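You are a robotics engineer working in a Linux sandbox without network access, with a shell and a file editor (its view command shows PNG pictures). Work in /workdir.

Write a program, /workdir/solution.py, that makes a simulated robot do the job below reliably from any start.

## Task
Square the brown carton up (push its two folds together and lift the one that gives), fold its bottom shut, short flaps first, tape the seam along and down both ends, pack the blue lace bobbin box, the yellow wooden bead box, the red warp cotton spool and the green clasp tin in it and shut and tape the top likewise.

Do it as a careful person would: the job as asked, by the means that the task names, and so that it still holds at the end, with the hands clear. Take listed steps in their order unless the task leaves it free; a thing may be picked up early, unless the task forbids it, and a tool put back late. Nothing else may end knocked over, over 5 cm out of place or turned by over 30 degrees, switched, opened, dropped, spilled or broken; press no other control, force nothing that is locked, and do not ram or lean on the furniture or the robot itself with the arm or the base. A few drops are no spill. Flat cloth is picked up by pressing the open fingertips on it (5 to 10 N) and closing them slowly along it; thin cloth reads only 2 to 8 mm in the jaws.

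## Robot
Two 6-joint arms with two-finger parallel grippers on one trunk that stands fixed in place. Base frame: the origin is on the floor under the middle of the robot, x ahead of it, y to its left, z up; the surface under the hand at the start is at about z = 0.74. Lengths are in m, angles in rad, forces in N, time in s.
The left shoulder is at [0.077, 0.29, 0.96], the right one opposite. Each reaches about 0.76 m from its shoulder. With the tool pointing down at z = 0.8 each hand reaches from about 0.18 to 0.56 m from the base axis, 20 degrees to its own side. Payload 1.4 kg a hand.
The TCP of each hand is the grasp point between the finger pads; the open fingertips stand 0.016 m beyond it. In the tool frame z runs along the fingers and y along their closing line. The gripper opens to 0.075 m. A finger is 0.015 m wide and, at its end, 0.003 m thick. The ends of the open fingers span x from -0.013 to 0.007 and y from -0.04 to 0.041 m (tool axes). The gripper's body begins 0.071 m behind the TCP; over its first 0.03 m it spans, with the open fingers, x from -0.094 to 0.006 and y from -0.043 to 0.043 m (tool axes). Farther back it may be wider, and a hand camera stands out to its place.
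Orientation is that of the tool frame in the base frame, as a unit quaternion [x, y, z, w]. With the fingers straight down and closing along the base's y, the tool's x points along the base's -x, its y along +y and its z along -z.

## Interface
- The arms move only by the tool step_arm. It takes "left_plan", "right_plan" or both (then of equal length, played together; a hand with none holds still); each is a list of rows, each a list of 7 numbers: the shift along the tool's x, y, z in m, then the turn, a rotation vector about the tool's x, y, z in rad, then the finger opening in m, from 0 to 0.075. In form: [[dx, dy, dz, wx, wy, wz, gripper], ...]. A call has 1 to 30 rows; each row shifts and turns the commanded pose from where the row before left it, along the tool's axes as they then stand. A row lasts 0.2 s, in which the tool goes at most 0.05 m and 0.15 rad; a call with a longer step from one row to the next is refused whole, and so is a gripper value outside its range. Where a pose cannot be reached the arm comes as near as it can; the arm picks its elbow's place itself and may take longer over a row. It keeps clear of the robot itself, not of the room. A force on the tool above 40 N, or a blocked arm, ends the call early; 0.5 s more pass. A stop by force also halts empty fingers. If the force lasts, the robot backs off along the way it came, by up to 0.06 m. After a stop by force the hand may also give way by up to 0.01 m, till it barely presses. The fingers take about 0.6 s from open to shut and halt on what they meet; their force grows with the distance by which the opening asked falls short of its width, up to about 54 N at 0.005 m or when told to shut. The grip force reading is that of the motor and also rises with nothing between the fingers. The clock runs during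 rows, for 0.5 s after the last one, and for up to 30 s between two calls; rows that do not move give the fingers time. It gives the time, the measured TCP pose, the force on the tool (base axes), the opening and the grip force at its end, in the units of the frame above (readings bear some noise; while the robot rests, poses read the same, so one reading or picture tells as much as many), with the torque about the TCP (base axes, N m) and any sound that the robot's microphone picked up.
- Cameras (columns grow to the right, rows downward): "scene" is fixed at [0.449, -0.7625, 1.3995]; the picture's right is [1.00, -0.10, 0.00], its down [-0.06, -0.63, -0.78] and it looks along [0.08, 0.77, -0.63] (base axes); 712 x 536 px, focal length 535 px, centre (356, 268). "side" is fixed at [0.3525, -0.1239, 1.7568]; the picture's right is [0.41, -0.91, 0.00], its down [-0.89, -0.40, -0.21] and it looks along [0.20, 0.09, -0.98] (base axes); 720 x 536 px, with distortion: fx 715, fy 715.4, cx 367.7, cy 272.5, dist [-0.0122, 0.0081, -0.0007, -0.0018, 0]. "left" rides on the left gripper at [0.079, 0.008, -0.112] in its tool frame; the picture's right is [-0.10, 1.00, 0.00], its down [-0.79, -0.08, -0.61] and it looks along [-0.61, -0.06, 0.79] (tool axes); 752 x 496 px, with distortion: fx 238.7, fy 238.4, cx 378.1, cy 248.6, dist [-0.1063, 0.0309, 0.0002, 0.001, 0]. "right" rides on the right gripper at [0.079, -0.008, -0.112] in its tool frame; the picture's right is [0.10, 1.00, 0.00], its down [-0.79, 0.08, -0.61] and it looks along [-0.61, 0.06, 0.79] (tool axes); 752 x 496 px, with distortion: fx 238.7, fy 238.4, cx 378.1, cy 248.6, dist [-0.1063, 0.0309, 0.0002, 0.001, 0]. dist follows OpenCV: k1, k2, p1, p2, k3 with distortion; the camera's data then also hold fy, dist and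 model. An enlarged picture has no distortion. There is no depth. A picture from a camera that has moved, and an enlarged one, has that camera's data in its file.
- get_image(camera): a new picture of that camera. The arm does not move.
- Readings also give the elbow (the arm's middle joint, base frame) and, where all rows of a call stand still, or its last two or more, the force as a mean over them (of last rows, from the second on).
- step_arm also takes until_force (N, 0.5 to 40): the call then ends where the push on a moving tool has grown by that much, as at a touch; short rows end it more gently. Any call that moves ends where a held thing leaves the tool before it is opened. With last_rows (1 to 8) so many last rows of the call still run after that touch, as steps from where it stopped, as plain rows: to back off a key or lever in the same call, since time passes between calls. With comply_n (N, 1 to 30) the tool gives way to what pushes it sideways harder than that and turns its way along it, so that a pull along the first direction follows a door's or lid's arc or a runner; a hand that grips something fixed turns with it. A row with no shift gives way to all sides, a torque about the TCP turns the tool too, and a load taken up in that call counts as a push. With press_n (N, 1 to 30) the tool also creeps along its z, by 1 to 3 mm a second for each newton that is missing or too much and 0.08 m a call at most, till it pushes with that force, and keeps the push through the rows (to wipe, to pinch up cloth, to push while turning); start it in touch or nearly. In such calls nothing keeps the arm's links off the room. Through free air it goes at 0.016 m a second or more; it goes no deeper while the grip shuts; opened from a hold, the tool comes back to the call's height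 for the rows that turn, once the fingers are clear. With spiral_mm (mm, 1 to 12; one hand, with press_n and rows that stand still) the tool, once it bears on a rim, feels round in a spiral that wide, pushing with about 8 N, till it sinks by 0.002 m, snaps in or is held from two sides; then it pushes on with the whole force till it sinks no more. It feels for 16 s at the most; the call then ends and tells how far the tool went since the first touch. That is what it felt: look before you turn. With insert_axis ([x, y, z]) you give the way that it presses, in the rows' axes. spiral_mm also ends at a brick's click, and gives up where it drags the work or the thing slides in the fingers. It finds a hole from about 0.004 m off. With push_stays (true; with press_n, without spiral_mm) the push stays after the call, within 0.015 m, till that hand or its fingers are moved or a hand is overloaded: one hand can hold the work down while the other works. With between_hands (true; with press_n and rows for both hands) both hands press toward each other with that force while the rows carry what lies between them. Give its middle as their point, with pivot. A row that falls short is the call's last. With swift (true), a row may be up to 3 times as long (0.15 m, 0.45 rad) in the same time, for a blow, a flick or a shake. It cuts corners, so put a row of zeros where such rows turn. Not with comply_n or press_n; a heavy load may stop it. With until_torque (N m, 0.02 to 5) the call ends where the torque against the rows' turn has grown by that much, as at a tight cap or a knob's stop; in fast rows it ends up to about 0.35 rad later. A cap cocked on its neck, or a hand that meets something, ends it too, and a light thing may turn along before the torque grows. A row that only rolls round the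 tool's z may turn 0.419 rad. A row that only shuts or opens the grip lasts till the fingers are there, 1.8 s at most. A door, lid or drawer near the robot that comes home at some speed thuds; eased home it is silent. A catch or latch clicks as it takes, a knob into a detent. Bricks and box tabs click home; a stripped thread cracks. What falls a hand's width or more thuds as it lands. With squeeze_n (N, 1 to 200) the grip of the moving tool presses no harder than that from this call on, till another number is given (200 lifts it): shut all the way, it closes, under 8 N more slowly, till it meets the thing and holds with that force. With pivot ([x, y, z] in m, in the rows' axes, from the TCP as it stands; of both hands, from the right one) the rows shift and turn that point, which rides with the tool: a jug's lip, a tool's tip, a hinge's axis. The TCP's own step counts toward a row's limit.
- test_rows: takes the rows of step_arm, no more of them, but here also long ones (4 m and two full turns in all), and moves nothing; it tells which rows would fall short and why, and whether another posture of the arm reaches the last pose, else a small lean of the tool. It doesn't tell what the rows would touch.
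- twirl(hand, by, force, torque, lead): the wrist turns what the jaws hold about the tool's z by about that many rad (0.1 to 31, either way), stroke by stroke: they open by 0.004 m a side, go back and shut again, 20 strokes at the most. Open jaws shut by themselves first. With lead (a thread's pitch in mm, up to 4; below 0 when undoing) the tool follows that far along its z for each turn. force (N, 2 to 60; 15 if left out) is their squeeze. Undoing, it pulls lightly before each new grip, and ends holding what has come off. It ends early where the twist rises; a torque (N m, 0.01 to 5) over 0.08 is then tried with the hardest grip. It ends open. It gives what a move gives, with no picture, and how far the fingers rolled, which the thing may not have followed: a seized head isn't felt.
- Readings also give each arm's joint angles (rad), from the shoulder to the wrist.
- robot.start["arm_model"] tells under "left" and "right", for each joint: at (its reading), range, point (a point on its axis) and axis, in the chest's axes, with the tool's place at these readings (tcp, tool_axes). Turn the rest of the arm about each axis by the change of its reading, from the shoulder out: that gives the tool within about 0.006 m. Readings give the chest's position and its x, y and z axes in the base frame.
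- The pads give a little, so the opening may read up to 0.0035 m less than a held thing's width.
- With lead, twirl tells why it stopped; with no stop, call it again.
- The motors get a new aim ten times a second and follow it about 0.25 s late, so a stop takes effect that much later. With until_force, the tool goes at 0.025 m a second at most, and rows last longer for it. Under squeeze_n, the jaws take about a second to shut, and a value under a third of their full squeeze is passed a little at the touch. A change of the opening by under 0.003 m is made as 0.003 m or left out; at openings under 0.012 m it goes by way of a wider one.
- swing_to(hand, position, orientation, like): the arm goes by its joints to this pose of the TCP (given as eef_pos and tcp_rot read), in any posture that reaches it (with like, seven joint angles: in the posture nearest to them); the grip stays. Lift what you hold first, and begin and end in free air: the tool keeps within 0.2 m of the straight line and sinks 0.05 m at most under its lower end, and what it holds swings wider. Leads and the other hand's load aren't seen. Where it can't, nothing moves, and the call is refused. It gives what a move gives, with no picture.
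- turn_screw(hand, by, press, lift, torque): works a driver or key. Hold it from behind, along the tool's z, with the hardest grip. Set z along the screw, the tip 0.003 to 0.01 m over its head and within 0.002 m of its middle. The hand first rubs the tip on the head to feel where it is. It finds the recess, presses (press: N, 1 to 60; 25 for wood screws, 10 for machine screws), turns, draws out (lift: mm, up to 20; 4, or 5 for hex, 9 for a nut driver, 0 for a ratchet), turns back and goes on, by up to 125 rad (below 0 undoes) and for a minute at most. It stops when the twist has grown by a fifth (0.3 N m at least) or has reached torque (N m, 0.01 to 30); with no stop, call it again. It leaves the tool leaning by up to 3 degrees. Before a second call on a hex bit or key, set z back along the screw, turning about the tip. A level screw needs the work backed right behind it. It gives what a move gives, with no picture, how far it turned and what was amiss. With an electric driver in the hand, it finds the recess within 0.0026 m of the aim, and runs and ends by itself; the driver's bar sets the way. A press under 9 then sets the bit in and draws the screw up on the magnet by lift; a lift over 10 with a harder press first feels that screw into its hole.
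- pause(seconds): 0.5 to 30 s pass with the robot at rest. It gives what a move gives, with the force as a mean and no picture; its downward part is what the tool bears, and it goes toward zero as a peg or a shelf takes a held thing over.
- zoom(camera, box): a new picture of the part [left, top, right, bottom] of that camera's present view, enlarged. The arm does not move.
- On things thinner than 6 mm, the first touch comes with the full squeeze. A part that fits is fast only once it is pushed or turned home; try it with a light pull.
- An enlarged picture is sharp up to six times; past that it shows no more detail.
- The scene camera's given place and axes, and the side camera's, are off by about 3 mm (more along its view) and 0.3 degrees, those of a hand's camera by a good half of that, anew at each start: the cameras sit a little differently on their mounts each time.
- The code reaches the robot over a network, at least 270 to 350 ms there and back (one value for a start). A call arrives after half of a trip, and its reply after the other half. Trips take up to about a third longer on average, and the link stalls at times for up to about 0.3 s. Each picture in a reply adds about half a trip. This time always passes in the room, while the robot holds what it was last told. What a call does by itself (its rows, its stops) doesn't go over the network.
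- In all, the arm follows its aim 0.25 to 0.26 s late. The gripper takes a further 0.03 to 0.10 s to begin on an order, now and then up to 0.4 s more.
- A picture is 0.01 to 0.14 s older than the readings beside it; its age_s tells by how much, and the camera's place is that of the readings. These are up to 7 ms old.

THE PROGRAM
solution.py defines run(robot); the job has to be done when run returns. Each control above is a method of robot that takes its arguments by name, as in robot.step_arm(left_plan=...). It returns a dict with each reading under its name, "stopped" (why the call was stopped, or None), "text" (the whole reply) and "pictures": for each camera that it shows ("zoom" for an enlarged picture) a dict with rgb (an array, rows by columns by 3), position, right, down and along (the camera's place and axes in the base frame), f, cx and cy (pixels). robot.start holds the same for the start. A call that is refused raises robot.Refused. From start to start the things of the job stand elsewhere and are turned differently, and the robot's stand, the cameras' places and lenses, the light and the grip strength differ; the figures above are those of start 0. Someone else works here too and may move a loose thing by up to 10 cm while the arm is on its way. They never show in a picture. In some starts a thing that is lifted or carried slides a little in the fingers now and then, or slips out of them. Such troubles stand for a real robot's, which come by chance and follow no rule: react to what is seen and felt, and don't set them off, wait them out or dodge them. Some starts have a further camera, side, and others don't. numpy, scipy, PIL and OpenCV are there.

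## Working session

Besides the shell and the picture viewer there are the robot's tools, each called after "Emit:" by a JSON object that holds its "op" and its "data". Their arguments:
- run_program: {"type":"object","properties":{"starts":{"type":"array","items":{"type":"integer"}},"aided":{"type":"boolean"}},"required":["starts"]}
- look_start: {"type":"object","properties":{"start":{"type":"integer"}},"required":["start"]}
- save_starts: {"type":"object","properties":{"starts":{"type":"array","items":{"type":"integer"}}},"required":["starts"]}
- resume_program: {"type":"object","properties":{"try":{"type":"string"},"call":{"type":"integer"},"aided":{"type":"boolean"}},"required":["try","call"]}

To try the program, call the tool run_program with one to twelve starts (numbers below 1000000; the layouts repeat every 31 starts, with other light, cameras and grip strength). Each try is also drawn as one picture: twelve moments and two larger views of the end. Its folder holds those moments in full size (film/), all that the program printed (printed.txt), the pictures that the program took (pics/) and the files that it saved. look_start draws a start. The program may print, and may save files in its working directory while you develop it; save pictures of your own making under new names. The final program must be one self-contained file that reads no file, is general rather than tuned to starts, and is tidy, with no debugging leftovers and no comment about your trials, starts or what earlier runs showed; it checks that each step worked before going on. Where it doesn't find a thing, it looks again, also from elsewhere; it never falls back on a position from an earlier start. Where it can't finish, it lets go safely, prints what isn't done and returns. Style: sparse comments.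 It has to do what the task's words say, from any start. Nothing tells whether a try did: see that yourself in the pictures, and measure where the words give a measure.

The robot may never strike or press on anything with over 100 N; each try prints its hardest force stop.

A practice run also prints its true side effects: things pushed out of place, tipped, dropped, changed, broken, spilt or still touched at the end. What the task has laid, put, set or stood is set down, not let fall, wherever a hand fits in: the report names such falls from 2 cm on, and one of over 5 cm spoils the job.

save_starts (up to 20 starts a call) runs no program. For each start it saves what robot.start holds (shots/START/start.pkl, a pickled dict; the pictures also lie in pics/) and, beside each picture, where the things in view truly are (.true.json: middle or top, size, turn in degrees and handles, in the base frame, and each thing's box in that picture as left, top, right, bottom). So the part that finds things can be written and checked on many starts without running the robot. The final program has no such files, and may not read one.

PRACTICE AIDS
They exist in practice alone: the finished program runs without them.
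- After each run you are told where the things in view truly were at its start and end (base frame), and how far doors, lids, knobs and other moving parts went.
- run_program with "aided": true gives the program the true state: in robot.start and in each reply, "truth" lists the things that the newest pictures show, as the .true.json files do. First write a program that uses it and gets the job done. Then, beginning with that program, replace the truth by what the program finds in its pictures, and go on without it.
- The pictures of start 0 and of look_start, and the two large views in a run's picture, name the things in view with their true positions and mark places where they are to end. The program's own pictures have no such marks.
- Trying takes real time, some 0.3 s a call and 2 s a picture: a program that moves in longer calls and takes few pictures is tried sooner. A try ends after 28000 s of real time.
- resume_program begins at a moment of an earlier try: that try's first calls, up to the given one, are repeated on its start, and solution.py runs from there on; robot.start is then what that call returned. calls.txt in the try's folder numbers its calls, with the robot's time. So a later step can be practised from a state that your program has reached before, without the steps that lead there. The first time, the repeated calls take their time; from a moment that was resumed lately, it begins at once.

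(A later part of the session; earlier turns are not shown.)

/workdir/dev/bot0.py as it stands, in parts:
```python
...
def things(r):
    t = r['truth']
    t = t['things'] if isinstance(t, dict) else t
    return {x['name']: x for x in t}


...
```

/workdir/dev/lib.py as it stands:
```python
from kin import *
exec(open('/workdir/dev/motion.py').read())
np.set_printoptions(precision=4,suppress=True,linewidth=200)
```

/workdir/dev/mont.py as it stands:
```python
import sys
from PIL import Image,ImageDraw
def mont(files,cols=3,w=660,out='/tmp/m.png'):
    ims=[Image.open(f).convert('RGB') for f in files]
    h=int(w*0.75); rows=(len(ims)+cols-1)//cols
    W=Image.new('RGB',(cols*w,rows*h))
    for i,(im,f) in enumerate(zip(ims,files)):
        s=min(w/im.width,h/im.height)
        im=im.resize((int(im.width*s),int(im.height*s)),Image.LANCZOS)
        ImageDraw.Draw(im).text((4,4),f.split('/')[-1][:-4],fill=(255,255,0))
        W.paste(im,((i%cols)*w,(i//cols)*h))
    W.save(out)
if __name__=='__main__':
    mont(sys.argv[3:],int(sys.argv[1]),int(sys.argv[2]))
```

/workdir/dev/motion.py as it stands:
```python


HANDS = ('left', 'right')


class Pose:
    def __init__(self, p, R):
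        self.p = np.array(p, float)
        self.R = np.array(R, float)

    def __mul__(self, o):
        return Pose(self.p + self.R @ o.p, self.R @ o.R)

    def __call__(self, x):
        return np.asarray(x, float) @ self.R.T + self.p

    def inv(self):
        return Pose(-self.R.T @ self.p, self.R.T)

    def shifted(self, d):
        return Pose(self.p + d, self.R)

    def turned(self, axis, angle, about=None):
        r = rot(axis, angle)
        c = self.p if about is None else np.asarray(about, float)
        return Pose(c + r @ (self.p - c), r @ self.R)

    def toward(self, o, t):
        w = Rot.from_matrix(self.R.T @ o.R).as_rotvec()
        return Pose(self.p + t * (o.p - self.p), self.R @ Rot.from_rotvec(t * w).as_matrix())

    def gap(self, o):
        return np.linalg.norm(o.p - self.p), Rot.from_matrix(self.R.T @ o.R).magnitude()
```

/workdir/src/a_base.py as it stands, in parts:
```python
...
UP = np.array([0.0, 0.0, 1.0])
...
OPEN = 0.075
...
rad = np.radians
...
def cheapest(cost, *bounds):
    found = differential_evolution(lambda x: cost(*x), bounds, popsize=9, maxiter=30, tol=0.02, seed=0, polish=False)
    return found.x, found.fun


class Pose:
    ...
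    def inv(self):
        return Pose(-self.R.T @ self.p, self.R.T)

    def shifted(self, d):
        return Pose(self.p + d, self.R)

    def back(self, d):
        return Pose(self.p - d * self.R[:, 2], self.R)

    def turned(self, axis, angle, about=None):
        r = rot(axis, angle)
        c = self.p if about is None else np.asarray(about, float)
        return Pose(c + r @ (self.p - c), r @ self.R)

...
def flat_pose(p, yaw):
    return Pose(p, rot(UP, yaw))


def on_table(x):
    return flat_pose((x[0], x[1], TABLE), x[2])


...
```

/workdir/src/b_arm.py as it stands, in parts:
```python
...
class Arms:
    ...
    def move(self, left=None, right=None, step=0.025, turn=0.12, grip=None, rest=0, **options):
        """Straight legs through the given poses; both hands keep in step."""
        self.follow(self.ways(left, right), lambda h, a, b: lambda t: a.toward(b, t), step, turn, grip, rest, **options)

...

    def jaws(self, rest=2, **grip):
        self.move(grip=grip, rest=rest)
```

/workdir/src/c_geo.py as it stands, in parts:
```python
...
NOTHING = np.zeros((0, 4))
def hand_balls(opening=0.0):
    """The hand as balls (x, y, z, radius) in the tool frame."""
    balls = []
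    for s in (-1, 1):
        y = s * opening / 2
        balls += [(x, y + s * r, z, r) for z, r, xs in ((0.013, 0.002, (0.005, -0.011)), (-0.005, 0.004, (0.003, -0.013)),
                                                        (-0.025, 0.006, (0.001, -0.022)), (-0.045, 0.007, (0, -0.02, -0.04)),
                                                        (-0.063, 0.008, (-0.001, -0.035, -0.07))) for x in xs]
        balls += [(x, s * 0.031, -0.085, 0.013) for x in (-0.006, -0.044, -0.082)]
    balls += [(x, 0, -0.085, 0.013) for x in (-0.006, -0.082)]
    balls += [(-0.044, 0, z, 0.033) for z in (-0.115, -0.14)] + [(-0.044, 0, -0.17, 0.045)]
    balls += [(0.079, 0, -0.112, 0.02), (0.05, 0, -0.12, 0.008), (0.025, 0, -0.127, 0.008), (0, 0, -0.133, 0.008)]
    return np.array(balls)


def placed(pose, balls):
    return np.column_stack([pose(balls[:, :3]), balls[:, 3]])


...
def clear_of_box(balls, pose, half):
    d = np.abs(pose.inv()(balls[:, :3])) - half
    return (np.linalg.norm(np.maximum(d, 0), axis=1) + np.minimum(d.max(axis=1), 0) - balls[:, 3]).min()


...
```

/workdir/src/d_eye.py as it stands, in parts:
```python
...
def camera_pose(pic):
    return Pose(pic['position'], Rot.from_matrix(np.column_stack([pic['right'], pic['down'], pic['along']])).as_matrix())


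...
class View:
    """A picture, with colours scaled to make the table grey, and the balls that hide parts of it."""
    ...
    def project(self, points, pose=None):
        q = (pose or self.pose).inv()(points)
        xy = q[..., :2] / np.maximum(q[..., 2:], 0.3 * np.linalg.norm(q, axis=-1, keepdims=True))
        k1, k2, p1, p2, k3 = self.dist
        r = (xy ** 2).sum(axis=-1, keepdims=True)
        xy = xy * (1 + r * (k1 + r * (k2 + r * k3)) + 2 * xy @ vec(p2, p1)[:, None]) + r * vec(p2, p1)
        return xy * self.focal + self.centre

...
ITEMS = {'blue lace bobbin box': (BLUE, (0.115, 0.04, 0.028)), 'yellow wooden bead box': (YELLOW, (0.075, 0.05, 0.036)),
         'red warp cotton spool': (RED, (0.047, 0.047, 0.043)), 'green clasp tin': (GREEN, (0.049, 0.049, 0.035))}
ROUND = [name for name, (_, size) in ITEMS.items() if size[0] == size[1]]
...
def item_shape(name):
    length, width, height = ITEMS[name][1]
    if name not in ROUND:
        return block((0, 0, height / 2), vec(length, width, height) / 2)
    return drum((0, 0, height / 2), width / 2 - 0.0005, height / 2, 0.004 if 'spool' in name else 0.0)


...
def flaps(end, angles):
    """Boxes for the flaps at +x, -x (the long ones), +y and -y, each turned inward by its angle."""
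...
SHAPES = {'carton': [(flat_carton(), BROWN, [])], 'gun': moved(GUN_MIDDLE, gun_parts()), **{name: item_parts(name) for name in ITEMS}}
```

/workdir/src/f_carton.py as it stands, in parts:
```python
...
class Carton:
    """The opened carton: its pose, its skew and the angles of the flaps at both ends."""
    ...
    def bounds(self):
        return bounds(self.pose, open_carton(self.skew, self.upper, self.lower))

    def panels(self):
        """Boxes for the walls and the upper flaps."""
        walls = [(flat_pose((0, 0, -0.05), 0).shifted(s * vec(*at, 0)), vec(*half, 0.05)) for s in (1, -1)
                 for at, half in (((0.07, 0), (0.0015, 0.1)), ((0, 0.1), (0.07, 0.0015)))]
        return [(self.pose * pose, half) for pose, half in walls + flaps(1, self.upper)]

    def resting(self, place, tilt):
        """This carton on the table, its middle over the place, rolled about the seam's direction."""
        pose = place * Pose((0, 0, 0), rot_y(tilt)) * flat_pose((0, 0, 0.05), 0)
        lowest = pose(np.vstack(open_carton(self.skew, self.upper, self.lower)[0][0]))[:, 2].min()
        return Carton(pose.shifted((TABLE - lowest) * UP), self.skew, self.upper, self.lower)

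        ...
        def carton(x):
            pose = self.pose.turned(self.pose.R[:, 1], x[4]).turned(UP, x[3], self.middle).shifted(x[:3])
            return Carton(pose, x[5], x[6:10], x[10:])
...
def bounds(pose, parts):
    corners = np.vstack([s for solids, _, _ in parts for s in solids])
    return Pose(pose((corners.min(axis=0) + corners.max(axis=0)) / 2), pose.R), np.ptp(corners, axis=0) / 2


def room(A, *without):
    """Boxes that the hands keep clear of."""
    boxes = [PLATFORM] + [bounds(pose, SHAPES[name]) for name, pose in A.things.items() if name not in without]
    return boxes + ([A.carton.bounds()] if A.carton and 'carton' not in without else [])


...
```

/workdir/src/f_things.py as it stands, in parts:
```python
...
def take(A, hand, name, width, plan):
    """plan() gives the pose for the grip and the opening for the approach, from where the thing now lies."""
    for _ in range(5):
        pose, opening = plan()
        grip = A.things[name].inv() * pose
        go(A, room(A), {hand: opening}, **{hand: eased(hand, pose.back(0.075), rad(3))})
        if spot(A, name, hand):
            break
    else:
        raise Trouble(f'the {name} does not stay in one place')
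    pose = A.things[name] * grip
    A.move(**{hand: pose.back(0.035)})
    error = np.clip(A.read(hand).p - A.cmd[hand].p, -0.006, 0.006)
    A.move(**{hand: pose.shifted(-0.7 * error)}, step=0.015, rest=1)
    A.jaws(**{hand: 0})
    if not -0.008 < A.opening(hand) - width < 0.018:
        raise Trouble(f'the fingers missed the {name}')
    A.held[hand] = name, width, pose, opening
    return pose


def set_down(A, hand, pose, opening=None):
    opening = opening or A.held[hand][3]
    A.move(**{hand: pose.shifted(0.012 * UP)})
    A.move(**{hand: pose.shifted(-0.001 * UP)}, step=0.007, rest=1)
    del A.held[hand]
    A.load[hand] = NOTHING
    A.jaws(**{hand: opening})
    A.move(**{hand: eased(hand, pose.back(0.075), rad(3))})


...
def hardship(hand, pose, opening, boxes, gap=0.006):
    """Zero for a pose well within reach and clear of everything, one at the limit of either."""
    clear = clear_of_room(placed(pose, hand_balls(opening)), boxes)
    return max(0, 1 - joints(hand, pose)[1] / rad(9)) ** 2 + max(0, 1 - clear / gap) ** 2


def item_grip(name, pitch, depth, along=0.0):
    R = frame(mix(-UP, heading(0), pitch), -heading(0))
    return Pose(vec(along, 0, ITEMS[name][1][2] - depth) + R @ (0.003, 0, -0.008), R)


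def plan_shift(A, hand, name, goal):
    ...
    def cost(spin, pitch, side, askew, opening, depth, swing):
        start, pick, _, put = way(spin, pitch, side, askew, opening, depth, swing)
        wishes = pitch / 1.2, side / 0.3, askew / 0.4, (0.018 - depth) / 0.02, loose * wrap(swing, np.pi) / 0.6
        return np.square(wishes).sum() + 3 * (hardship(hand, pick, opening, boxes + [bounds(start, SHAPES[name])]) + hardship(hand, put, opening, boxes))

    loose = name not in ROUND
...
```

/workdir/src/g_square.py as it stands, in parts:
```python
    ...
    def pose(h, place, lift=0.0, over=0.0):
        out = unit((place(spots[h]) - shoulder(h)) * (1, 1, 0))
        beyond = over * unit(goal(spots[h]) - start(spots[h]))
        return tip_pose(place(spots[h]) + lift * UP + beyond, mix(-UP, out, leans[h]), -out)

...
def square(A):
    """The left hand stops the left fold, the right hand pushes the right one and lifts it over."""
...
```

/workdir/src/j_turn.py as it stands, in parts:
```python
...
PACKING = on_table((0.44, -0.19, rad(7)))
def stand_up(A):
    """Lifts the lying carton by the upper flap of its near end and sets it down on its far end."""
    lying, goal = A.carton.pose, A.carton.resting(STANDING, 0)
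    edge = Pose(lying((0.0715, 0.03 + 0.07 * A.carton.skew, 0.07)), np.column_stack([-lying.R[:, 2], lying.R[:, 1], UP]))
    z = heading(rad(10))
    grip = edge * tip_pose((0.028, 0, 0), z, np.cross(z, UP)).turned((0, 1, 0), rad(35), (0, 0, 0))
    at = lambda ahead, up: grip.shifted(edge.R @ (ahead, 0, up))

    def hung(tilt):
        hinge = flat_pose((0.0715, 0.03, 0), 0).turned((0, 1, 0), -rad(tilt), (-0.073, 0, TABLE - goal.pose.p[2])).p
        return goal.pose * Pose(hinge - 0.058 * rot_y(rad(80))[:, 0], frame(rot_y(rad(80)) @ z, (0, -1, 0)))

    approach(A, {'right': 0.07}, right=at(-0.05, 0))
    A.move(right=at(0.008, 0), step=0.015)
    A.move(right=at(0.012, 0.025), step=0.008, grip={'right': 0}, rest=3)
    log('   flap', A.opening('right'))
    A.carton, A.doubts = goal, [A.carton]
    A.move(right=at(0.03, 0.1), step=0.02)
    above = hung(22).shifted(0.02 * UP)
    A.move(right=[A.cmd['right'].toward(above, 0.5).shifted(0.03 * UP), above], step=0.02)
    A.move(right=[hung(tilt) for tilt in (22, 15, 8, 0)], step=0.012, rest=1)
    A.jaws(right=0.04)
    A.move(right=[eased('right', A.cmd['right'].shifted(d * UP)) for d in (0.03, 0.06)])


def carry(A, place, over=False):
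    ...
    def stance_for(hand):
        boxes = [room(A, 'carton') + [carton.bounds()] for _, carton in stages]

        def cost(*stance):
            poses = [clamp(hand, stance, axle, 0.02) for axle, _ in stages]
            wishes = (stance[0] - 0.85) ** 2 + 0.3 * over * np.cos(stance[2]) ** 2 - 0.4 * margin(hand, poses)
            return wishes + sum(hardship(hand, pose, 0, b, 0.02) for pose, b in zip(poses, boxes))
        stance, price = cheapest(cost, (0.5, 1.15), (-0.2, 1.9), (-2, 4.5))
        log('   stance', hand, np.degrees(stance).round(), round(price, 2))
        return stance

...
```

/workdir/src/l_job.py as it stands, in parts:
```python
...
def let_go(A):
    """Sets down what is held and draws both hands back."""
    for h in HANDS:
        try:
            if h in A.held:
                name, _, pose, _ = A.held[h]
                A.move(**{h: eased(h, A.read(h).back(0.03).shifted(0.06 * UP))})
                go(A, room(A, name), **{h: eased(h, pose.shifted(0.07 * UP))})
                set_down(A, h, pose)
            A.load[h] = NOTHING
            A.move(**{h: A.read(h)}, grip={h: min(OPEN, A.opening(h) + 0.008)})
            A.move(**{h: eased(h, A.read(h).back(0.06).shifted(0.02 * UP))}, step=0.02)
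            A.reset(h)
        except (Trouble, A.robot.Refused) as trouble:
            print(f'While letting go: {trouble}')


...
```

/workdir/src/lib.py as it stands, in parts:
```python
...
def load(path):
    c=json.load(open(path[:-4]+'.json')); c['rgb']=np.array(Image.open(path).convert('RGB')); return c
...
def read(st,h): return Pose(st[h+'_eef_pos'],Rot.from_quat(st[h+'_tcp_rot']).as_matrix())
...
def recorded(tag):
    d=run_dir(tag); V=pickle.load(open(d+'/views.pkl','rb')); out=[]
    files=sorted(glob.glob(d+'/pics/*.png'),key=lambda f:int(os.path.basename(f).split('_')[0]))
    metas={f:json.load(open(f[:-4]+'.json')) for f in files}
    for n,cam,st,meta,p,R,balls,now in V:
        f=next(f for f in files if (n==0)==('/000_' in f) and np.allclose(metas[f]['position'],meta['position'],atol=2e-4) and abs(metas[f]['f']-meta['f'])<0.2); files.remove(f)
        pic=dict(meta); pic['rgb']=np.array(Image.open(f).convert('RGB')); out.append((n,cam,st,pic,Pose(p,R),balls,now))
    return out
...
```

Emit:
{"op": "resume_program", "data": {"try": "066_start24", "call": 252, "aided": true}}

```text
start 24: the program crashed; ended at 716 s after 125 calls; force stops 1, the hardest at 46 N; side effects: pk beads broken; pk beads is still touched; pk clasps is still touched; carton back top is still touched; picture: runs/067_start24/film.png
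truly, at the start (base frame, m): brown carton middle [0.395, -0.1, 0.741], turned -90.0 degrees; blue lace bobbin box middle [0.352, 0.221, 0.754], turned -176.0 degrees; brown carton inside top [0.35, -0.1, 0.813], turned -90.0 degrees; yellow wooden bead box middle [0.601, 0.135, 0.758], turned -154.0 degrees; red warp cotton spool middle [0.259, 0.109, 0.761], turned -59.0 degrees; green clasp tin middle [0.489, 0.201, 0.757], turned -168.0 degrees; brown carton left bottom flap middle [0.313, -0.07, 0.747], turned to 0.0 degrees (shut 90.0, open 0.0); brown carton front bottom flap middle [0.31, -0.1, 0.741], turned to 0.0 degrees (shut 90.0, open 0.0); brown carton left wall middle [0.395, -0.07, 0.747], turned to 2.0 degrees (shut 90.0, open 0.0); brown carton back bottom flap middle [0.309, -0.24, 0.75], turned to 0.0 degrees (shut 90.0, open 0.0); brown carton back wall middle [0.395, -0.24, 0.75], turned to 178.0 degrees (shut 90.0, open 0.0); brown carton left top flap middle [0.477, -0.07, 0.747], turned to 0.0 degrees (shut 90.0, open 0.0); brown carton front top flap middle [0.48, -0.1, 0.741], turned to 0.0 degrees (shut 90.0, open 0.0); brown carton back top flap middle [0.48, -0.24, 0.75], turned to 0.0 degrees (shut 90.0, open 0.0); red tape gun middle [0.414, -0.486, 0.769], turned 10.0 degrees; door lever middle [0.089, 0.522, 1.021], turned to -0.0 degrees (shut 0.0, open 40.0)
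truly, at the end (base frame, m): brown carton middle [0.512, -0.189, 0.791], turned -94.0 degrees; blue lace bobbin box middle [0.414, -0.16, 0.766], turned -96.0 degrees; brown carton inside top [0.44, -0.185, 0.747], turned -94.0 degrees; yellow wooden bead box middle [0.469, -0.246, 0.764], turned -104.0 degrees; red warp cotton spool middle [0.458, -0.17, 0.766], turned 37.0 degrees; green clasp tin middle [0.423, -0.251, 0.798], turned 9.0 degrees; brown carton right wall middle [0.434, -0.289, 0.791], turned to 87.3 degrees (shut 90.0, open 0.0); brown carton right bottom flap middle [0.435, -0.254, 0.745], turned to 89.7 degrees (shut 90.0, open 0.0); brown carton right top flap middle [0.434, -0.314, 0.863], turned to -43.6 degrees (shut 90.0, open 0.0); brown carton back wall middle [0.369, -0.187, 0.791], turned to 92.7 degrees (shut 90.0, open 0.0); brown carton back bottom flap middle [0.404, -0.189, 0.741], turned to 90.0 degrees (shut 90.0, open 0.0); brown carton front bottom flap middle [0.476, -0.187, 0.741], turned to 90.1 degrees (shut 90.0, open 0.0); brown carton back top flap middle [0.367, -0.187, 0.877], turned to -2.6 degrees (shut 90.0, open 0.0); brown carton front top flap middle [0.513, -0.189, 0.877], turned to -1.3 degrees (shut 90.0, open 0.0); brown carton left bottom flap middle [0.446, -0.122, 0.745], turned to 89.7 degrees (shut 90.0, open 0.0); brown carton left wall middle [0.446, -0.087, 0.791], turned to 87.3 degrees (shut 90.0, open 0.0)
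truly, parts that move: brown carton left bottom flap turns from 90 (shut) to 0 (open) degrees: 0 at the start, 0 to 93.8 on the way, 89.7 at the end; brown carton front bottom flap turns from 90 (shut) to 0 (open) degrees: 0 at the start, 0 to 90.3 on the way, 90.1 at the end; brown carton left wall turns from 90 (shut) to 0 (open) degrees: 2 at the start, 2 to 87.3 on the way, 87.3 at the end; brown carton back bottom flap turns from 90 (shut) to 0 (open) degrees: 0 at the start, 0 to 90.3 on the way, 90 at the end; brown carton back wall turns from 90 (shut) to 0 (open) degrees: 178 at the start, 92.7 to 178 on the way, 92.7 at the end; brown carton left top flap turns from 90 (shut) to 0 (open) degrees: 0 at the start, -70.8 to 7.8 on the way, -27.3 at the end; brown carton front top flap turns from 90 (shut) to 0 (open) degrees: 0 at the start, -2.6 to 1.1 on the way, -1.3 at the end; brown carton back top flap turns from 90 (shut) to 0 (open) degrees: 0 at the start, -3.4 to 1.9 on the way, -2.6 at the end
Traceback (most recent call last):
  File "solution.py", line 1956, in run
    pack(A, name)
    ~~~~^^^^^^^^^
  File "solution.py", line 1632, in pack
    set_down(A, 'right', put, width + 0.008)
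    ~~~~~~~~^^^^^^^^^^^^^^^^^^^^^^^^^^^^^^^^
  File "solution.py", line 1088, in set_down
    A.move(**{hand: pose.shifted(-0.001 * UP)}, step=0.007, rest=1)
    ~~~~~~^^^^^^^^^^^^^^^^^^^^^^^^^^^^^^^^^^^^^^^^^^^^^^^^^^^^^^^^^
  File "solution.py", line 294, in move
    self.follow(self.ways(left, right), lambda h, a, b: lambda t: a.toward(b, t), step, turn, grip, rest, **options)
    ~~~~~~~~~~~^^^^^^^^^^^^^^^^^^^^^^^^^^^^^^^^^^^^^^^^^^^^^^^^^^^^^^^^^^^^^^^^^^^^^^^^^^^^^^^^^^^^^^^^^^^^^^^^^^^^^
  File "solution.py", line 286, in follow
    self.send({h: t[i:i + 30] for h, t in track.items()}, **options)
    ~~~~~~~~~^^^^^^^^^^^^^^^^^^^^^^^^^^^^^^^^^^^^^^^^^^^^^^^^^^^^^^^
  File "solution.py", line 1814, in send
    _send(self, track, **options)
    ~~~~~^^^^^^^^^^^^^^^^^^^^^^^^
  File "solution.py", line 262, in send
    raise Trouble(f'an arm was stopped ({stopped})')
<run_path>.Trouble: an arm was stopped (stopped in row 3 (right hand): the force on the tool passed its limit at 46 N (the readings are from after the stop); the commanded pose is now the measured one)
```

```bash
cd /workdir; d=$(ls -d runs/* | tail -1); echo $d; cut -c1-170 $d/log.txt | grep -v "^#\|PIC"; python3 dev/mont.py 4 380 $(ls $d/pics/*zoom.png) $(ls $d/pics/*right.png | tail -12)
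```

```text
runs/067_start24
   plan left blue lace bobbin box [-0.  0. -0. -0.] [0.0676 0.015 ] 0.02
   plan right blue lace bobbin box [45.  1.  6. -0.] [0.057  0.0102] 0.67
   plan left blue lace bobbin box [-0.  0. -0. -0.] [0.0676 0.015 ] 0.02
   spot blue lace bobbin box [0.3525 0.2258 0.0633] [0.3517 0.226  0.0646] 0.89 84 ([0.352, 0.221, 0.754], -176.0, 0)
   spot blue lace bobbin box [0.405  0.045  0.1353] [0.4048 0.0453 0.1371] 0.88 85 ([0.403, 0.041, 0.754], -172.0, 0)
   pack blue lace bobbin box [12.  9.  1.] [ 0.0136 -0.0791] 0.16
   pack blue lace bobbin box [12.  9.  1.] [ 0.0136 -0.0791] 0.16
   spot blue lace bobbin box [0.4048 0.0453 0.1371] [0.4044 0.0443 0.1278] 0.85 78 ([0.403, 0.041, 0.754], -172.0, 0)
== MARK p0 call 283
   plan left yellow wooden bead box [26. -2.  0. -0.] [0.0749 0.0184] 0.15
   plan right yellow wooden bead box [56.  6.  4. -1.] [0.068  0.0081] 1.23
   plan left yellow wooden bead box [26. -2.  0. -0.] [0.0749 0.0184] 0.15
   spot yellow wooden bead box [0.6017 0.1393 0.4462] [0.6042 0.1424 0.4534] 0.86 67 ([0.601, 0.135, 0.758], -154.0, 0)
   spot yellow wooden bead box [0.405  0.045  0.1364] [0.406  0.045  0.1437] 0.81 66 ([0.399, 0.041, 0.758], -172.0, 0)
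   pack yellow wooden bead box [22. -6.  2.] [0.019  0.0139] 0.58
   pack yellow wooden bead box [22. -6.  2.] [0.019  0.0139] 0.58
   spot yellow wooden bead box [0.406  0.045  0.1437] [0.4047 0.0457 0.1388] 0.82 68 ([0.399, 0.041, 0.758], -172.0, 0)
== MARK p1 call 314
   plan left red warp cotton spool [  -0.    0.    0. -151.] [0.0707 0.018 ] 0.0
   plan right red warp cotton spool [ -0.   0.   0. -31.] [0.0695 0.0181] 0.0
   plan left red warp cotton spool [  -0.    0.    0. -151.] [0.0707 0.018 ] 0.0
   spot red warp cotton spool [0.2594 0.1132 1.1999] [0.259  0.1137 1.1999] 0.56 33 ([0.259, 0.109, 0.761], -59.0, 0)
   spot red warp cotton spool [ 0.405   0.045  -2.4933] [ 0.4041  0.0435 -2.4933] 0.58 34 ([0.402, 0.038, 0.761], -119.0, 0)
   pack red warp cotton spool [ 7. -5.  0.] [ 0.0168 -0.009 ] 0.22
   pack red warp cotton spool [ 7. -5.  0.] [ 0.0168 -0.009 ] 0.22
   spot red warp cotton spool [ 0.4041  0.0435 -2.4933] [ 0.4042  0.0419 -2.4933] 0.59 36 ([0.402, 0.038, 0.761], -119.0, 0)
== MARK p2 call 345
   plan left green clasp tin [ -0.   0.   0. -13.] [0.0654 0.018 ] 0.0
   plan right green clasp tin [ 47.   0.   0. -27.] [0.0749 0.0175] 0.48
   plan left green clasp tin [ -0.   0.   0. -13.] [0.0654 0.018 ] 0.0
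   spot green clasp tin [0.4901 0.2055 0.0541] [0.4892 0.2054 0.0541] 0.57 58 ([0.489, 0.201, 0.757], -168.0, 0)
   spot green clasp tin [ 0.405   0.045  -0.0807] [ 0.4042  0.0458 -0.0807] 0.65 66 ([0.402, 0.042, 0.758], -91.0, 0)
   pack green clasp tin [16.  3.  1.] [ 0.0196 -0.0332] 1.16
   pack green clasp tin [16.  3.  1.] [ 0.0196 -0.0332] 1.16
   !!route right 2 0.004 [-0.015  0.128]
   spot green clasp tin [ 0.4042  0.0458 -0.0807] [ 0.4032  0.0451 -0.0807] 0.35 36 ([0.402, 0.042, 0.758], -91.0, 0)
   spots [(array([0.39 , 0.045]), np.float64(0.37))]
   find green clasp tin [0.4028 0.0455 0.0086] 0.59 87
   pack green clasp tin [16.  3.  0.] [ 0.0187 -0.0097] 1.16
   spot green clasp tin [0.4028 0.0455 0.0086] [0.4052 0.0453 0.0086] 0.61 59 ([0.402, 0.042, 0.758], -91.0, 0)
```

View /tmp/m.png

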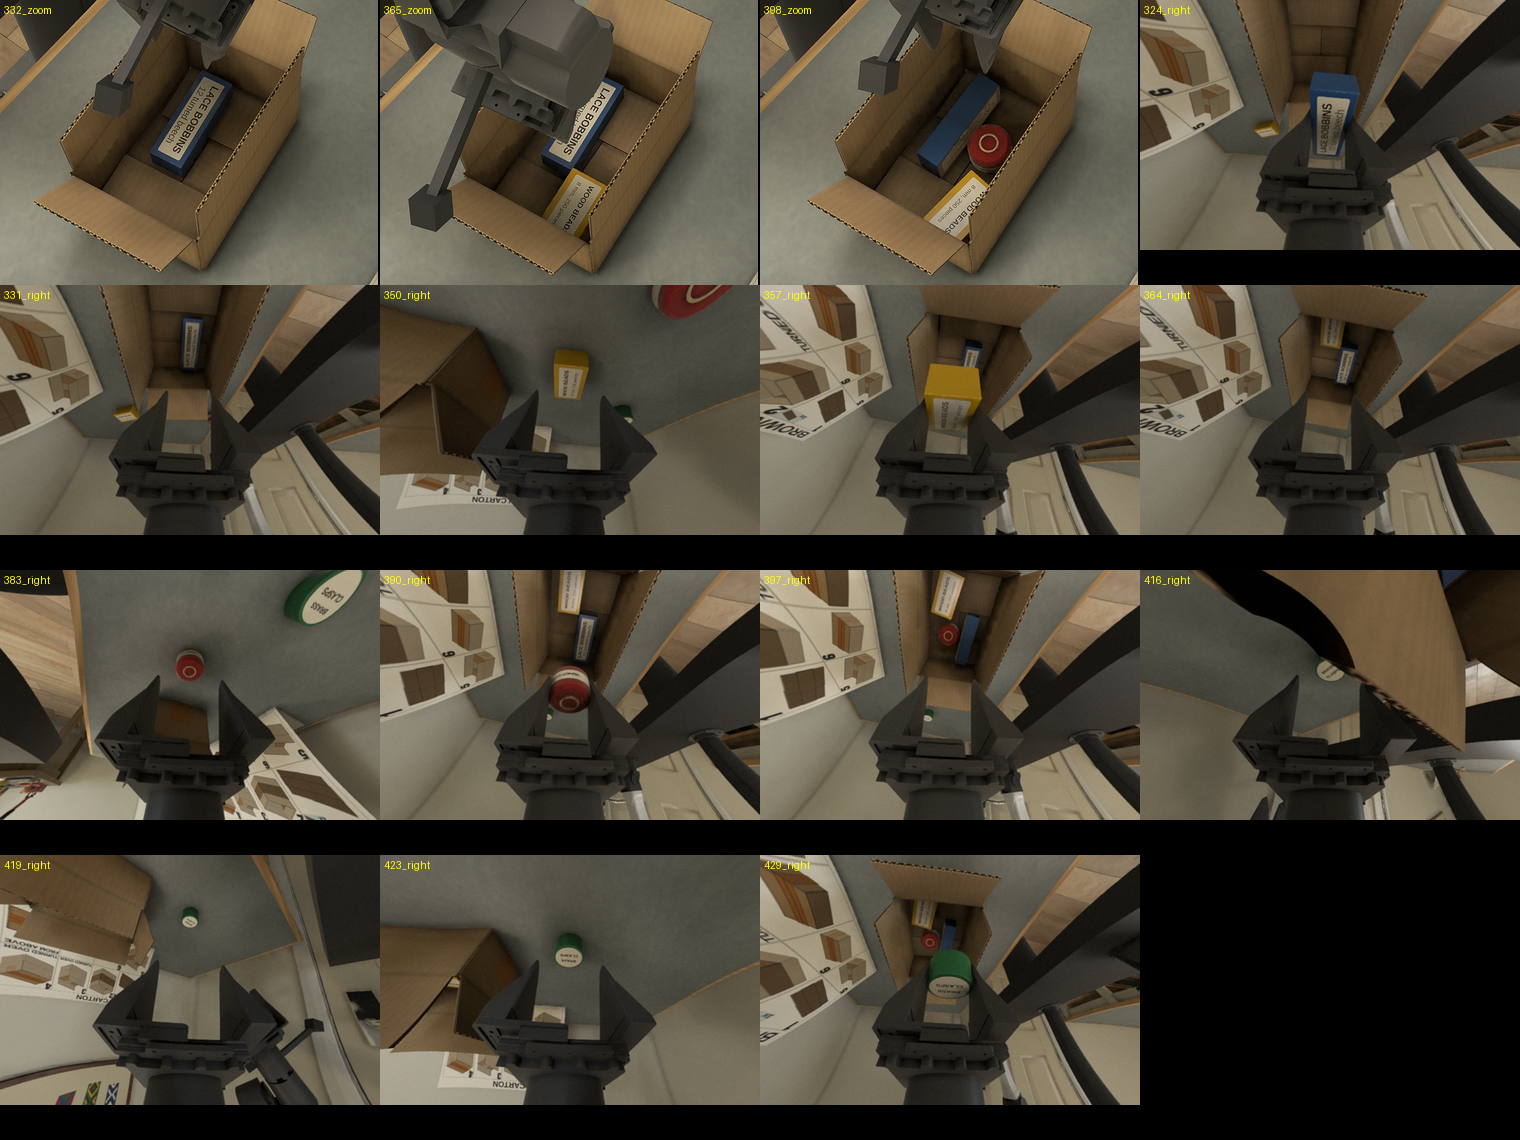

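```bash
cd /workdir; python3 - <<'EOF'
import pickle,numpy as np,glob,json
np.set_printoptions(precision=3,suppress=True,linewidth=200)
V=pickle.load(open('runs/067_start24/views.pkl','rb'))
for n,cam,st,meta,p,R,balls,now in V:
    if cam=='right' or cam=='scene':
        print(n,cam,[(k[:4],v['centre'],v.get('yaw'),v.get('tilt')) for k,v in now.items() if k[:3] in('blu','yel','gre') or 'spool' in k or k=='brown carton inside'])
EOF
grep "^#" runs/067_start24/log.txt | grep " r \[" | awk -F'[# ]' '($2>=272 && $2<=283) || ($2>=305 && $2<=314) || ($2>=336 && $2<=345) || $2>372' | cut -c1-110
```

```text
268 right [('blue', [0.403, 0.041, 0.754], -172.0, 0), ('yell', [0.601, 0.135, 0.758], -154.0, 0), ('red ', [0.259, 0.109, 0.761], -59.0, 0), ('gree', [0.489, 0.201, 0.757], -168.0, 0)]
#272 t514 r [392 43 850] e[-2 -0 -1|-0 0 0] F[-2 -1 -2] o38.2 
#273 t519 r [429 -163 968] e[-1 1 1|-0 -0 -0] F[-2 0 -2] o38.2 
#275 t522 r [413 -165 826] e[0 1 4|-0 -0 0] F[-1 -1 0] o38.2 
#276 t523 r [413 -166 788] e[-0 0 4|-0 -0 0] F[0 -0 2] o38.2 
#277 t524 r [417 -164 776] e[4 2 5|0 -1 0] F[-4 -1 5] o38.2 
#278 t526 r [417 -164 776] e[4 3 5|0 -1 0] F[-0 1 3] o48.1 ['the right forearm leant on something, up to 4 N']
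#279 t528 r [425 -177 845] e[-1 2 0|-0 0 0] F[-1 1 -2] o48.1 ['the right forearm leant on something, up to 4 N
#280 t530 r [430 -164 968] e[-0 1 1|-0 -0 0] F[-1 -1 -2] o52.3 
#283 t532 r [430 -163 968] e[-0 1 1|-0 -0 0] F[1 -0 -1] o52.3 
#306 t579 r [476 -236 826] e[-1 0 3|-0 0 0] F[1 -0 2] o44.2 
#307 t580 r [477 -236 791] e[0 -0 6|-0 -0 -0] F[-3 -0 6] o44.2 
#308 t582 r [477 -235 779] e[0 1 6|-0 -0 0] F[0 -1 4] o43.9 
#309 t584 r [477 -236 778] e[1 0 5|-0 -0 0] F[0 -1 2] o58.0 
#310 t586 r [473 -262 843] e[0 0 -1|-0 0 0] F[0 -0 -2] o58.0 
#311 t588 r [459 -237 969] e[1 1 1|0 -0 1] F[-1 0 -2] o52.8 
#314 t590 r [460 -237 969] e[1 1 1|0 -0 1] F[1 0 -1] o52.8 
#337 t642 r [466 -159 835] e[1 1 3|-0 -0 0] F[-1 -0 1] o45.2 
#338 t644 r [474 -158 799] e[9 2 6|-0 -2 0] F[-0 -1 2] o45.2 
#339 t645 r [468 -160 784] e[3 0 4|-1 -1 0] F[-1 -2 1] o45.2 
#340 t647 r [466 -160 782] e[1 1 1|-0 -1 0] F[-1 -1 1] o55.1 
#341 t649 r [460 -170 855] e[-0 1 0|-0 -0 0] F[1 1 -2] o55.1 
#342 t650 r [449 -163 977] e[1 0 1|-0 -0 0] F[1 0 -1] o52.3 
#345 t653 r [449 -162 978] e[1 1 1|-0 -0 0] F[3 0 -0] o52.3 
#373 t710 r [439 -251 967] e[-0 0 2|-0 -0 0] F[-5 1 -2] o47.8 
#375 t713 r [425 -252 824] e[3 2 4|-0 -1 0] F[1 0 1] o47.8 
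#376 t714 r [421 -253 796] e[-1 1 13|-0 0 -0] F[-3 -1 28] o47.8 
#377 t716 r [424 -252 799] e[2 2 30|0 -0 -1] F[-2 -0 18] o48.4 ['stopped in row 3 (right hand): the force on tTraceback (most recent call last):
  File "<stdin>", line 6, in <module>
KeyError: 'centre'
```

```bash
cd /workdir; python3 - <<'EOF'
import pickle,numpy as np,glob,json
np.set_printoptions(precision=3,suppress=True,linewidth=200)
V=pickle.load(open('runs/067_start24/views.pkl','rb'))
for n,cam,st,meta,p,R,balls,now in V:
    if cam=='right' or cam=='scene':
        print(n,cam,[(k[:4],v.get('centre',v.get('top')),v.get('yaw'),v.get('tilt')) for k,v in now.items() if k[:3] in('blu','yel','gre') or 'spool' in k or k=='brown carton inside'])
print([v for k,v in now.items() if k[:3] in ('yel','gre','blu') or 'spool' in k or 'inside' in k])
EOF
grep "^#" runs/067_start24/log.txt | awk -F'[# ]' '($2>=286 && $2<=305)' | cut -c1-110
```

```text
268 right [('blue', [0.403, 0.041, 0.754], -172.0, 0), ('yell', [0.601, 0.135, 0.758], -154.0, 0), ('red ', [0.259, 0.109, 0.761], -59.0, 0), ('gree', [0.489, 0.201, 0.757], -168.0, 0)]
299 right [('blue', [0.414, -0.156, 0.76], -82.0, 0), ('brow', [0.439, -0.183, 0.747], -85.0, None), ('yell', [0.399, 0.041, 0.758], -172.0, 0), ('red ', [0.259, 0.109, 0.761], -59.0, 0), ('gree', [0.489, 0.201, 0.757], -168.0, 0)]
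330 right [('blue', [0.427, -0.15, 0.76], -84.0, 0), ('brow', [0.454, -0.177, 0.747], -87.0, None), ('yell', [0.481, -0.239, 0.764], -85.0, 0), ('red ', [0.402, 0.038, 0.761], -119.0, 0), ('gree', [0.489, 0.201, 0.757], -168.0, 0)]
361 right [('blue', [0.425, -0.156, 0.766], -89.0, 90), ('brow', [0.454, -0.177, 0.747], -87.0, None), ('yell', [0.489, -0.235, 0.764], -97.0, 0), ('red ', [0.469, -0.16, 0.766], 44.0, 6), ('gree', [0.402, 0.042, 0.758], -91.0, 0)]
364 right [('blue', [0.425, -0.156, 0.766], -89.0, 90), ('brow', [0.454, -0.177, 0.747], -87.0, None), ('yell', [0.489, -0.235, 0.764], -97.0, 0), ('red ', [0.469, -0.16, 0.766], 44.0, 6), ('gree', [0.402, 0.042, 0.758], -91.0, 0)]
365 scene [('blue', [0.425, -0.156, 0.766], -89.0, 90), ('brow', [0.454, -0.177, 0.747], -87.0, None), ('yell', [0.489, -0.235, 0.764], -97.0, 0), ('red ', [0.469, -0.16, 0.766], 44.0, 6), ('gree', [0.402, 0.042, 0.758], -91.0, 0)]
368 right [('blue', [0.425, -0.156, 0.766], -89.0, 90), ('brow', [0.454, -0.177, 0.747], -87.0, None), ('yell', [0.489, -0.235, 0.764], -97.0, 0), ('red ', [0.469, -0.16, 0.766], 44.0, 6), ('gree', [0.402, 0.042, 0.758], -91.0, 0)]
[{'name': 'blue lace bobbin box', 'centre': [0.425, -0.156, 0.766], 'size': [0.115, 0.04, 0.028], 'yaw': -89.0, 'tilt': 90, 'foot_top_z': [0.743, 0.789]}, {'name': 'brown carton inside', 'top': [0.454, -0.177, 0.747], 'size': [0.188, 0.128], 'yaw': -87.0}, {'name': 'yellow wooden bead box', 'centre': [0.489, -0.235, 0.764], 'size': [0.075, 0.05, 0.036], 'yaw': -97.0, 'tilt': 0, 'foot_top_z': [0.746, 0.782]}, {'name': 'red warp cotton spool', 'centre': [0.469, -0.16, 0.766], 'size': [0.047, 0.047, 0.043], 'yaw': 44.0, 'tilt': 6, 'foot_top_z': [0.742, 0.791]}, {'name': 'green clasp tin', 'centre': [0.402, 0.042, 0.758], 'size': [0.049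, 0.049, 0.035], 'yaw': -91.0, 'tilt': 0, 'foot_top_z': [0.74, 0.775]}]
#287 t542 l [581 135 795] e[-4 1 0|-0 -0 0] F[-6 2 1] o74.9 
#288 t544 l [600 141 763] e[-1 1 -0|-0 -0 0] F[-6 2 1] o74.9 
#289 t546 l [599 141 762] e[-2 2 -1|-0 -0 0] F[5 -2 1] o45.2 ['heard: crack']
#290 t547 l [596 141 824] e[-2 1 -5|0 0 0] F[7 -2 -2] o45.2 
#291 t550 l [395 44 825] e[-4 0 -3|-0 1 0] F[3 -3 -2] o45.2 
#292 t551 l [397 44 776] e[-2 -0 0|-0 0 0] F[-0 0 1] o45.2 
#293 t553 l [397 44 763] e[-2 -0 0|-0 0 0] F[-0 0 4] o45.2 
#294 t554 l [397 44 762] e[-2 -1 -1|-0 -0 0] F[1 -0 1] o74.9 
#295 t556 l [365 40 828] e[-2 0 -3|-0 -0 0] F[4 -3 -1] o74.9 
#297 t560 l [351 257 970] e[-2 0 -1|-0 -0 1] F[2 -1 1] o74.9 
#298 t564 r [371 42 838] e[-2 1 5|0 0 1] F[1 2 1] o74.1 
#300 t566 r [383 44 799] e[-3 1 4|-0 0 0] F[-3 -3 1] o74.1 
#301 t568 r [400 44 764] e[-1 0 4|-0 -0 0] F[-2 -3 1] o74.1 
#302 t570 r [401 45 764] e[-0 1 3|-0 -0 0] F[-0 -1 2] o44.2 
#303 t571 r [398 45 852] e[-2 0 -2|-0 0 1] F[1 -0 -2] o44.2 
#304 t576 r [458 -239 971] e[-1 -0 3|-0 -0 -0] F[-5 -1 -2] o44.2 
```

```bash
cd /workdir; grep -l crack runs/*/log.txt; grep crack runs/06*/log.txt | cut -c1-140; python3 - <<'EOF'
exec(open('src/lib.py').read())
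R=recorded('067')
ims=[]
for n,cam,st,pic,P,balls,now in R:
    if n==299:
        rd=read(st,'right'); mount=rd.inv()*camera_pose(pic); print(mount.p, st['right_opening'])
        v=View(pic,mount,NOTHING)
        im=cv2.resize(pic['rgb'],None,fx=3,fy=3,interpolation=cv2.INTER_CUBIC)
        im=np.clip(im*2.0,0,255).astype(np.uint8)
        o=st['right_opening']/2
        for z in (0.016,0,-0.02,-0.04,-0.06,-0.071):
            for d in (0,0.01,0.02,0.03):
                for s in(1,-1):
                    u=(v.project(np.array([(0.006,s*(o+d),z)]))[0]+0.5)*3
                    cv2.circle(im,tuple(u.astype(int)),3,(0,255,0),-1)
        ims.append(im[450:1200,650:1600])
Image.fromarray(ims[0]).save('/tmp/m.png')
EOF
```

```text
runs/067_start24/log.txt
runs/067_start24/log.txt:#289 t546 l [599 141 762] e[-2 2 -1|-0 -0 0] F[5 -2 1] o45.2 ['heard: crack']
[ 0.0787 -0.0068 -0.1126] 0.0741
```

View /tmp/m.png

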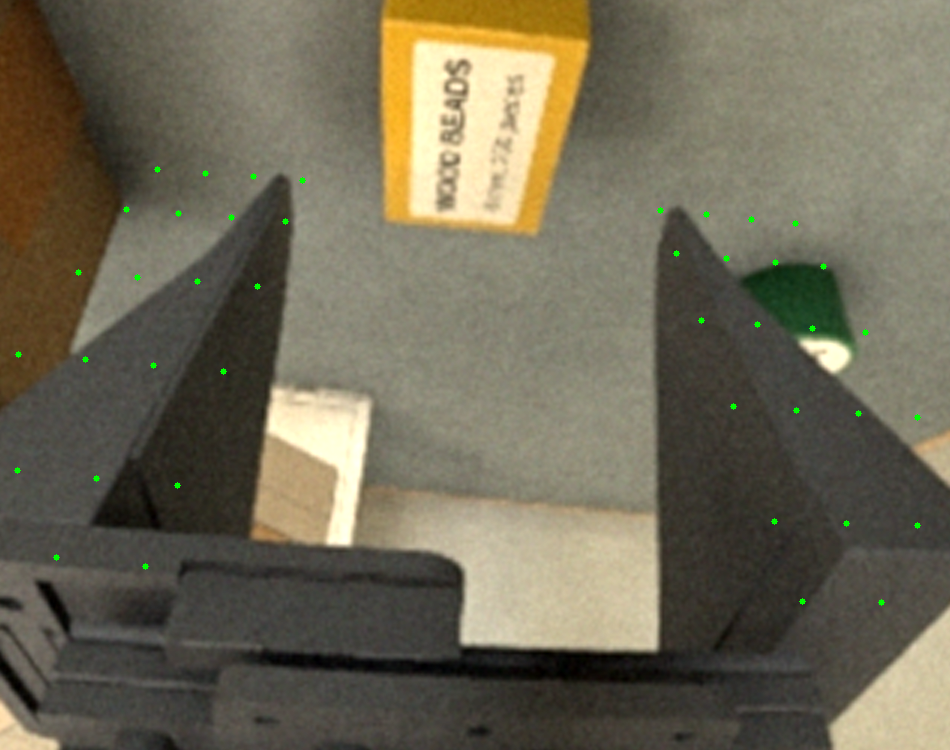

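```bash
cd /workdir/src; python3 - <<'EOF'
s=open('c_geo.py').read()
a=s.index("        balls += [(x, y + s * r"); b=s.index("        balls += [(x, s * 0.031")
s=s[:a]+'''        balls += [(x, y + s * r, z, r) for z, r, xs in ((0.013, 0.002, (0.005, -0.011)), (-0.005, 0.0045, (0.003, -0.013)),
                                                        (-0.025, 0.0075, (0, -0.02)), (-0.045, 0.011, (-0.004, -0.035)),
                                                        (-0.062, 0.014, (-0.008, -0.035, -0.064))) for x in xs]
'''+s[b:]
open('c_geo.py','w').write(s)
s=open('b_arm.py').read()
s=s.replace('''    def jaws(self, rest=2, **grip):
        self.move(grip=grip, rest=rest)''','''    def jaws(self, hand, opening, squeeze=200):
        self.move(grip={hand: opening}, rest=2, squeeze_n=squeeze)''')
open('b_arm.py','w').write(s)
s=open('f_things.py').read()
s=s.replace("A.jaws(**{hand: 0})","A.jaws(hand, 0, 12 if name in ITEMS else 200)").replace("A.jaws(**{hand: opening})","A.jaws(hand, opening)")
s=s.replace("""        return np.square(wishes).sum() + 3 * (hardship(hand, pick, opening, boxes + [bounds(start, SHAPES[name])]) + hardship(hand, put, opening, boxes))
""","""        poses = put, put.back(0.075), pick.back(0.075)
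        return np.square(wishes).sum() + 3 * (hardship(hand, pick, opening, boxes + [bounds(start, SHAPES[name])])
                                              + sum(hardship(hand, p, opening, boxes) for p in poses))
""")
open('f_things.py','w').write(s)
s=open('j_turn.py').read()
s=s.replace("A.jaws(right=0.04)","A.jaws('right', 0.04)").replace("room(A, 'carton') + [carton.bounds()]","room(A, 'carton') + carton.panels()")
open('j_turn.py','w').write(s)
s=open('f_carton.py').read()
s=s.replace('"""Boxes for the walls and the upper flaps."""','"""Boxes for the walls and the flaps."""').replace("walls + flaps(1, self.upper)]","walls + flaps(1, self.upper) + flaps(-1, self.lower)]")
open('f_carton.py','w').write(s)
s=open('l_job.py').read()
s=s.replace("A.move(**{h: A.read(h)}, grip={h: min(OPEN, A.opening(h) + 0.008)})","A.move(**{h: A.read(h)}, grip={h: min(OPEN, A.opening(h) + 0.008)}, squeeze_n=200)")
open('l_job.py','w').write(s)
EOF
cat > k_pack.py <<'EOF'


# ---------------------------------------------------------------- packing

STAGE = on_table((0.405, 0.055, rad(8)))
FLOOR = -0.099
# Where in the carton each item is lowered, and how far it is then slid along the seam.
SLOTS = dict(zip(ITEMS, ((0.012, 0.015, 0), (-0.014, 0.046, 0.011), (-0.012, -0.022, 0.015), (-0.004, -0.063, 0))))


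def contents(A, *without):
    return [bounds(A.carton.pose * pose, SHAPES[name]) for name, pose in A.packed.items() if name not in without]


def plan_pack(A, name):
    """The right hand's grip that suits both the item where it lies and a free place in the carton."""
    length, width, height = ITEMS[name][1]
    *wish, slide = SLOTS[name]
    outside = room(A, name, 'carton') + A.carton.panels()[:8]
    inside = A.carton.panels()[:8] + contents(A)
    opening = min(OPEN, width + 0.024)
    corners = item_shape(name)
    rim = np.column_stack([np.vstack([corners, (corners + np.roll(corners, 2, axis=0)) / 2]), np.zeros(2 * len(corners))])

    def way(spin, pitch, depth, along, lean, x, y, swing):
        start = A.things[name].turned(UP, spin if name in ROUND else np.pi * round(spin / np.pi))
        grip = item_grip(name, pitch, depth, along * (length - width))
        slot = A.carton.pose * flat_pose((x, y, FLOOR), np.pi / 2 + TURN[name] + swing)
        end = slot.turned(slot.R[:, 0], lean)
        return slot, start * grip, end.shifted((slot.p[2] - end(corners)[:, 2].min()) * UP) * grip

    def cost(spin, pitch, depth, along, lean, x, y, swing):
        slot, pick, put = way(spin, pitch, depth, along, lean, x, y, swing)
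        wishes = (0.018 - depth) / 0.02, along / 2, lean / 0.4, (x - wish[0]) / 0.03, (y - wish[1]) / 0.03, swing / 0.5
        gap = min(clear_of_box(placed(slot, rim), *box) for box in inside)
        return (np.square(wishes).sum() + max(0, 1 - gap / 0.012) ** 2
                + sum(hardship('right', pose, opening, outside, 0.012) for pose in (pick, pick.back(0.075)))
                + hardship('right', put.shifted(slide * A.carton.pose.R[:, 1]), width + 0.004, inside, 0.008))

    x, price = cheapest(cost, (-np.pi, np.pi), (-0.55, 0.65), (0.01, 0.02), (-0.8, 0.8), (-0.2, 0.2), (-0.03, 0.03), (-0.07, 0.07), (-0.3, 0.3))
    log('   pack', name, np.degrees(x[[0, 1, 4, 7]]).round(), x[[2, 3, 5, 6]], round(price, 2))
    return price, *way(*x), opening

TURN = {name: 0 for name in ITEMS}
EOF
cat > /tmp/t.py <<'EOF'
exec(open('/workdir/src/lib.py').read())
import time
log=print
class B: pass
A=B(); A.carton=Carton(flat_pose((0,0,0),0),0,rad([0,0,-38,-38]),rad([87,87,95,95])).resting(PACKING,0)
names=list(ITEMS)
for mirror in (1,-1):
  base=dict(zip(ITEMS, ((0.012, 0.015, 0), (-0.014, 0.046, 0.011), (-0.012, -0.022, 0.015), (-0.004, -0.063, 0))))
  for n in names: SLOTS[n]=(base[n][0],mirror*base[n][1],mirror*base[n][2])
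  A.packed={}
  for n in names:
    A.things={n:STAGE}
    for t in (0,np.pi):
        TURN[n]=t; t0=time.time(); print(mirror,round(t),end=' '); plan_pack(A,n)
    x,y,s=SLOTS[n]
    A.packed[n]=flat_pose((0.047 if n==names[0] else x,y+s,FLOOR),np.pi/2)
print(time.time()-t0)
EOF
python3 /tmp/t.py
```

```text
Traceback (most recent call last):
  File "/tmp/t.py", line 1, in <module>
    exec(open('/workdir/src/lib.py').read())
    ~~~~^^^^^^^^^^^^^^^^^^^^^^^^^^^^^^^^^^^^
  File "<string>", line 4, in <module>
  File "/workdir/src/l_job.py", line 120, in <module>
    *[(f'pack the {name}', pack, name) for name in ITEMS],
                           ^^^^
NameError: name 'pack' is not defined
```

```bash
cd /workdir/src; echo "def pack(A, name): pass" >> k_pack.py; python3 /tmp/t.py
```

```text
1 0    pack blue lace bobbin box [64.  8. -1. -1.] [ 0.0109 -0.0168  0.0109  0.0153] 0.19
1 3    pack blue lace bobbin box [14. 12.  4.  2.] [0.0101 0.3429 0.0092 0.0037] 0.47
1 0    pack yellow wooden bead box [16. 23.  8.  1.] [ 0.016  -0.1056 -0.0192  0.0411] 0.27
1 3    pack yellow wooden bead box [-3. 14. -5.  2.] [ 0.0158 -0.0881 -0.0151  0.0483] 0.43
1 0    pack red warp cotton spool [145.   3.   3.  -1.] [ 0.017   0.0473 -0.0115 -0.0221] 0.02
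1 3    pack red warp cotton spool [-24.   8.  -4.   0.] [ 0.0164  0.201  -0.0123 -0.0216] 0.06
1 0    pack green clasp tin [150. -16.   3.   1.] [ 0.0122 -0.0729 -0.009  -0.0669] 0.33
1 3    pack green clasp tin [12. 31.  1. -2.] [ 0.0138  0.0336 -0.0044 -0.0645] 0.11
-1 0    pack blue lace bobbin box [-9. 14. -7.  0.] [ 0.0108  0.5224  0.0135 -0.0082] 0.51
-1 3    pack blue lace bobbin box [-32.   8.   2.  -2.] [ 0.0101 -0.0537  0.011  -0.0152] 0.2
-1 0    pack yellow wooden bead box [54. 18.  6. -0.] [ 0.0155  0.1668 -0.0169 -0.0433] 0.45
-1 3    pack yellow wooden bead box [-52.  29.  -7.   1.] [ 0.0149  0.1531 -0.0183 -0.0462] 0.24
-1 0    pack red warp cotton spool [142.  -1.   2.  -1.] [ 0.0162  0.0349 -0.0117  0.0234] 0.03
-1 3    pack red warp cotton spool [139.  -0.  -2.   0.] [ 0.0177  0.018  -0.0111  0.021 ] 0.02
-1 0    pack green clasp tin [-29.  30.  -1.   1.] [ 0.0138  0.0313 -0.0043  0.0644] 0.12
-1 3    pack green clasp tin [ 1. 13. -2.  0.] [ 0.0155  0.12   -0.0047  0.0646] 0.42
2.1705801486968994
```

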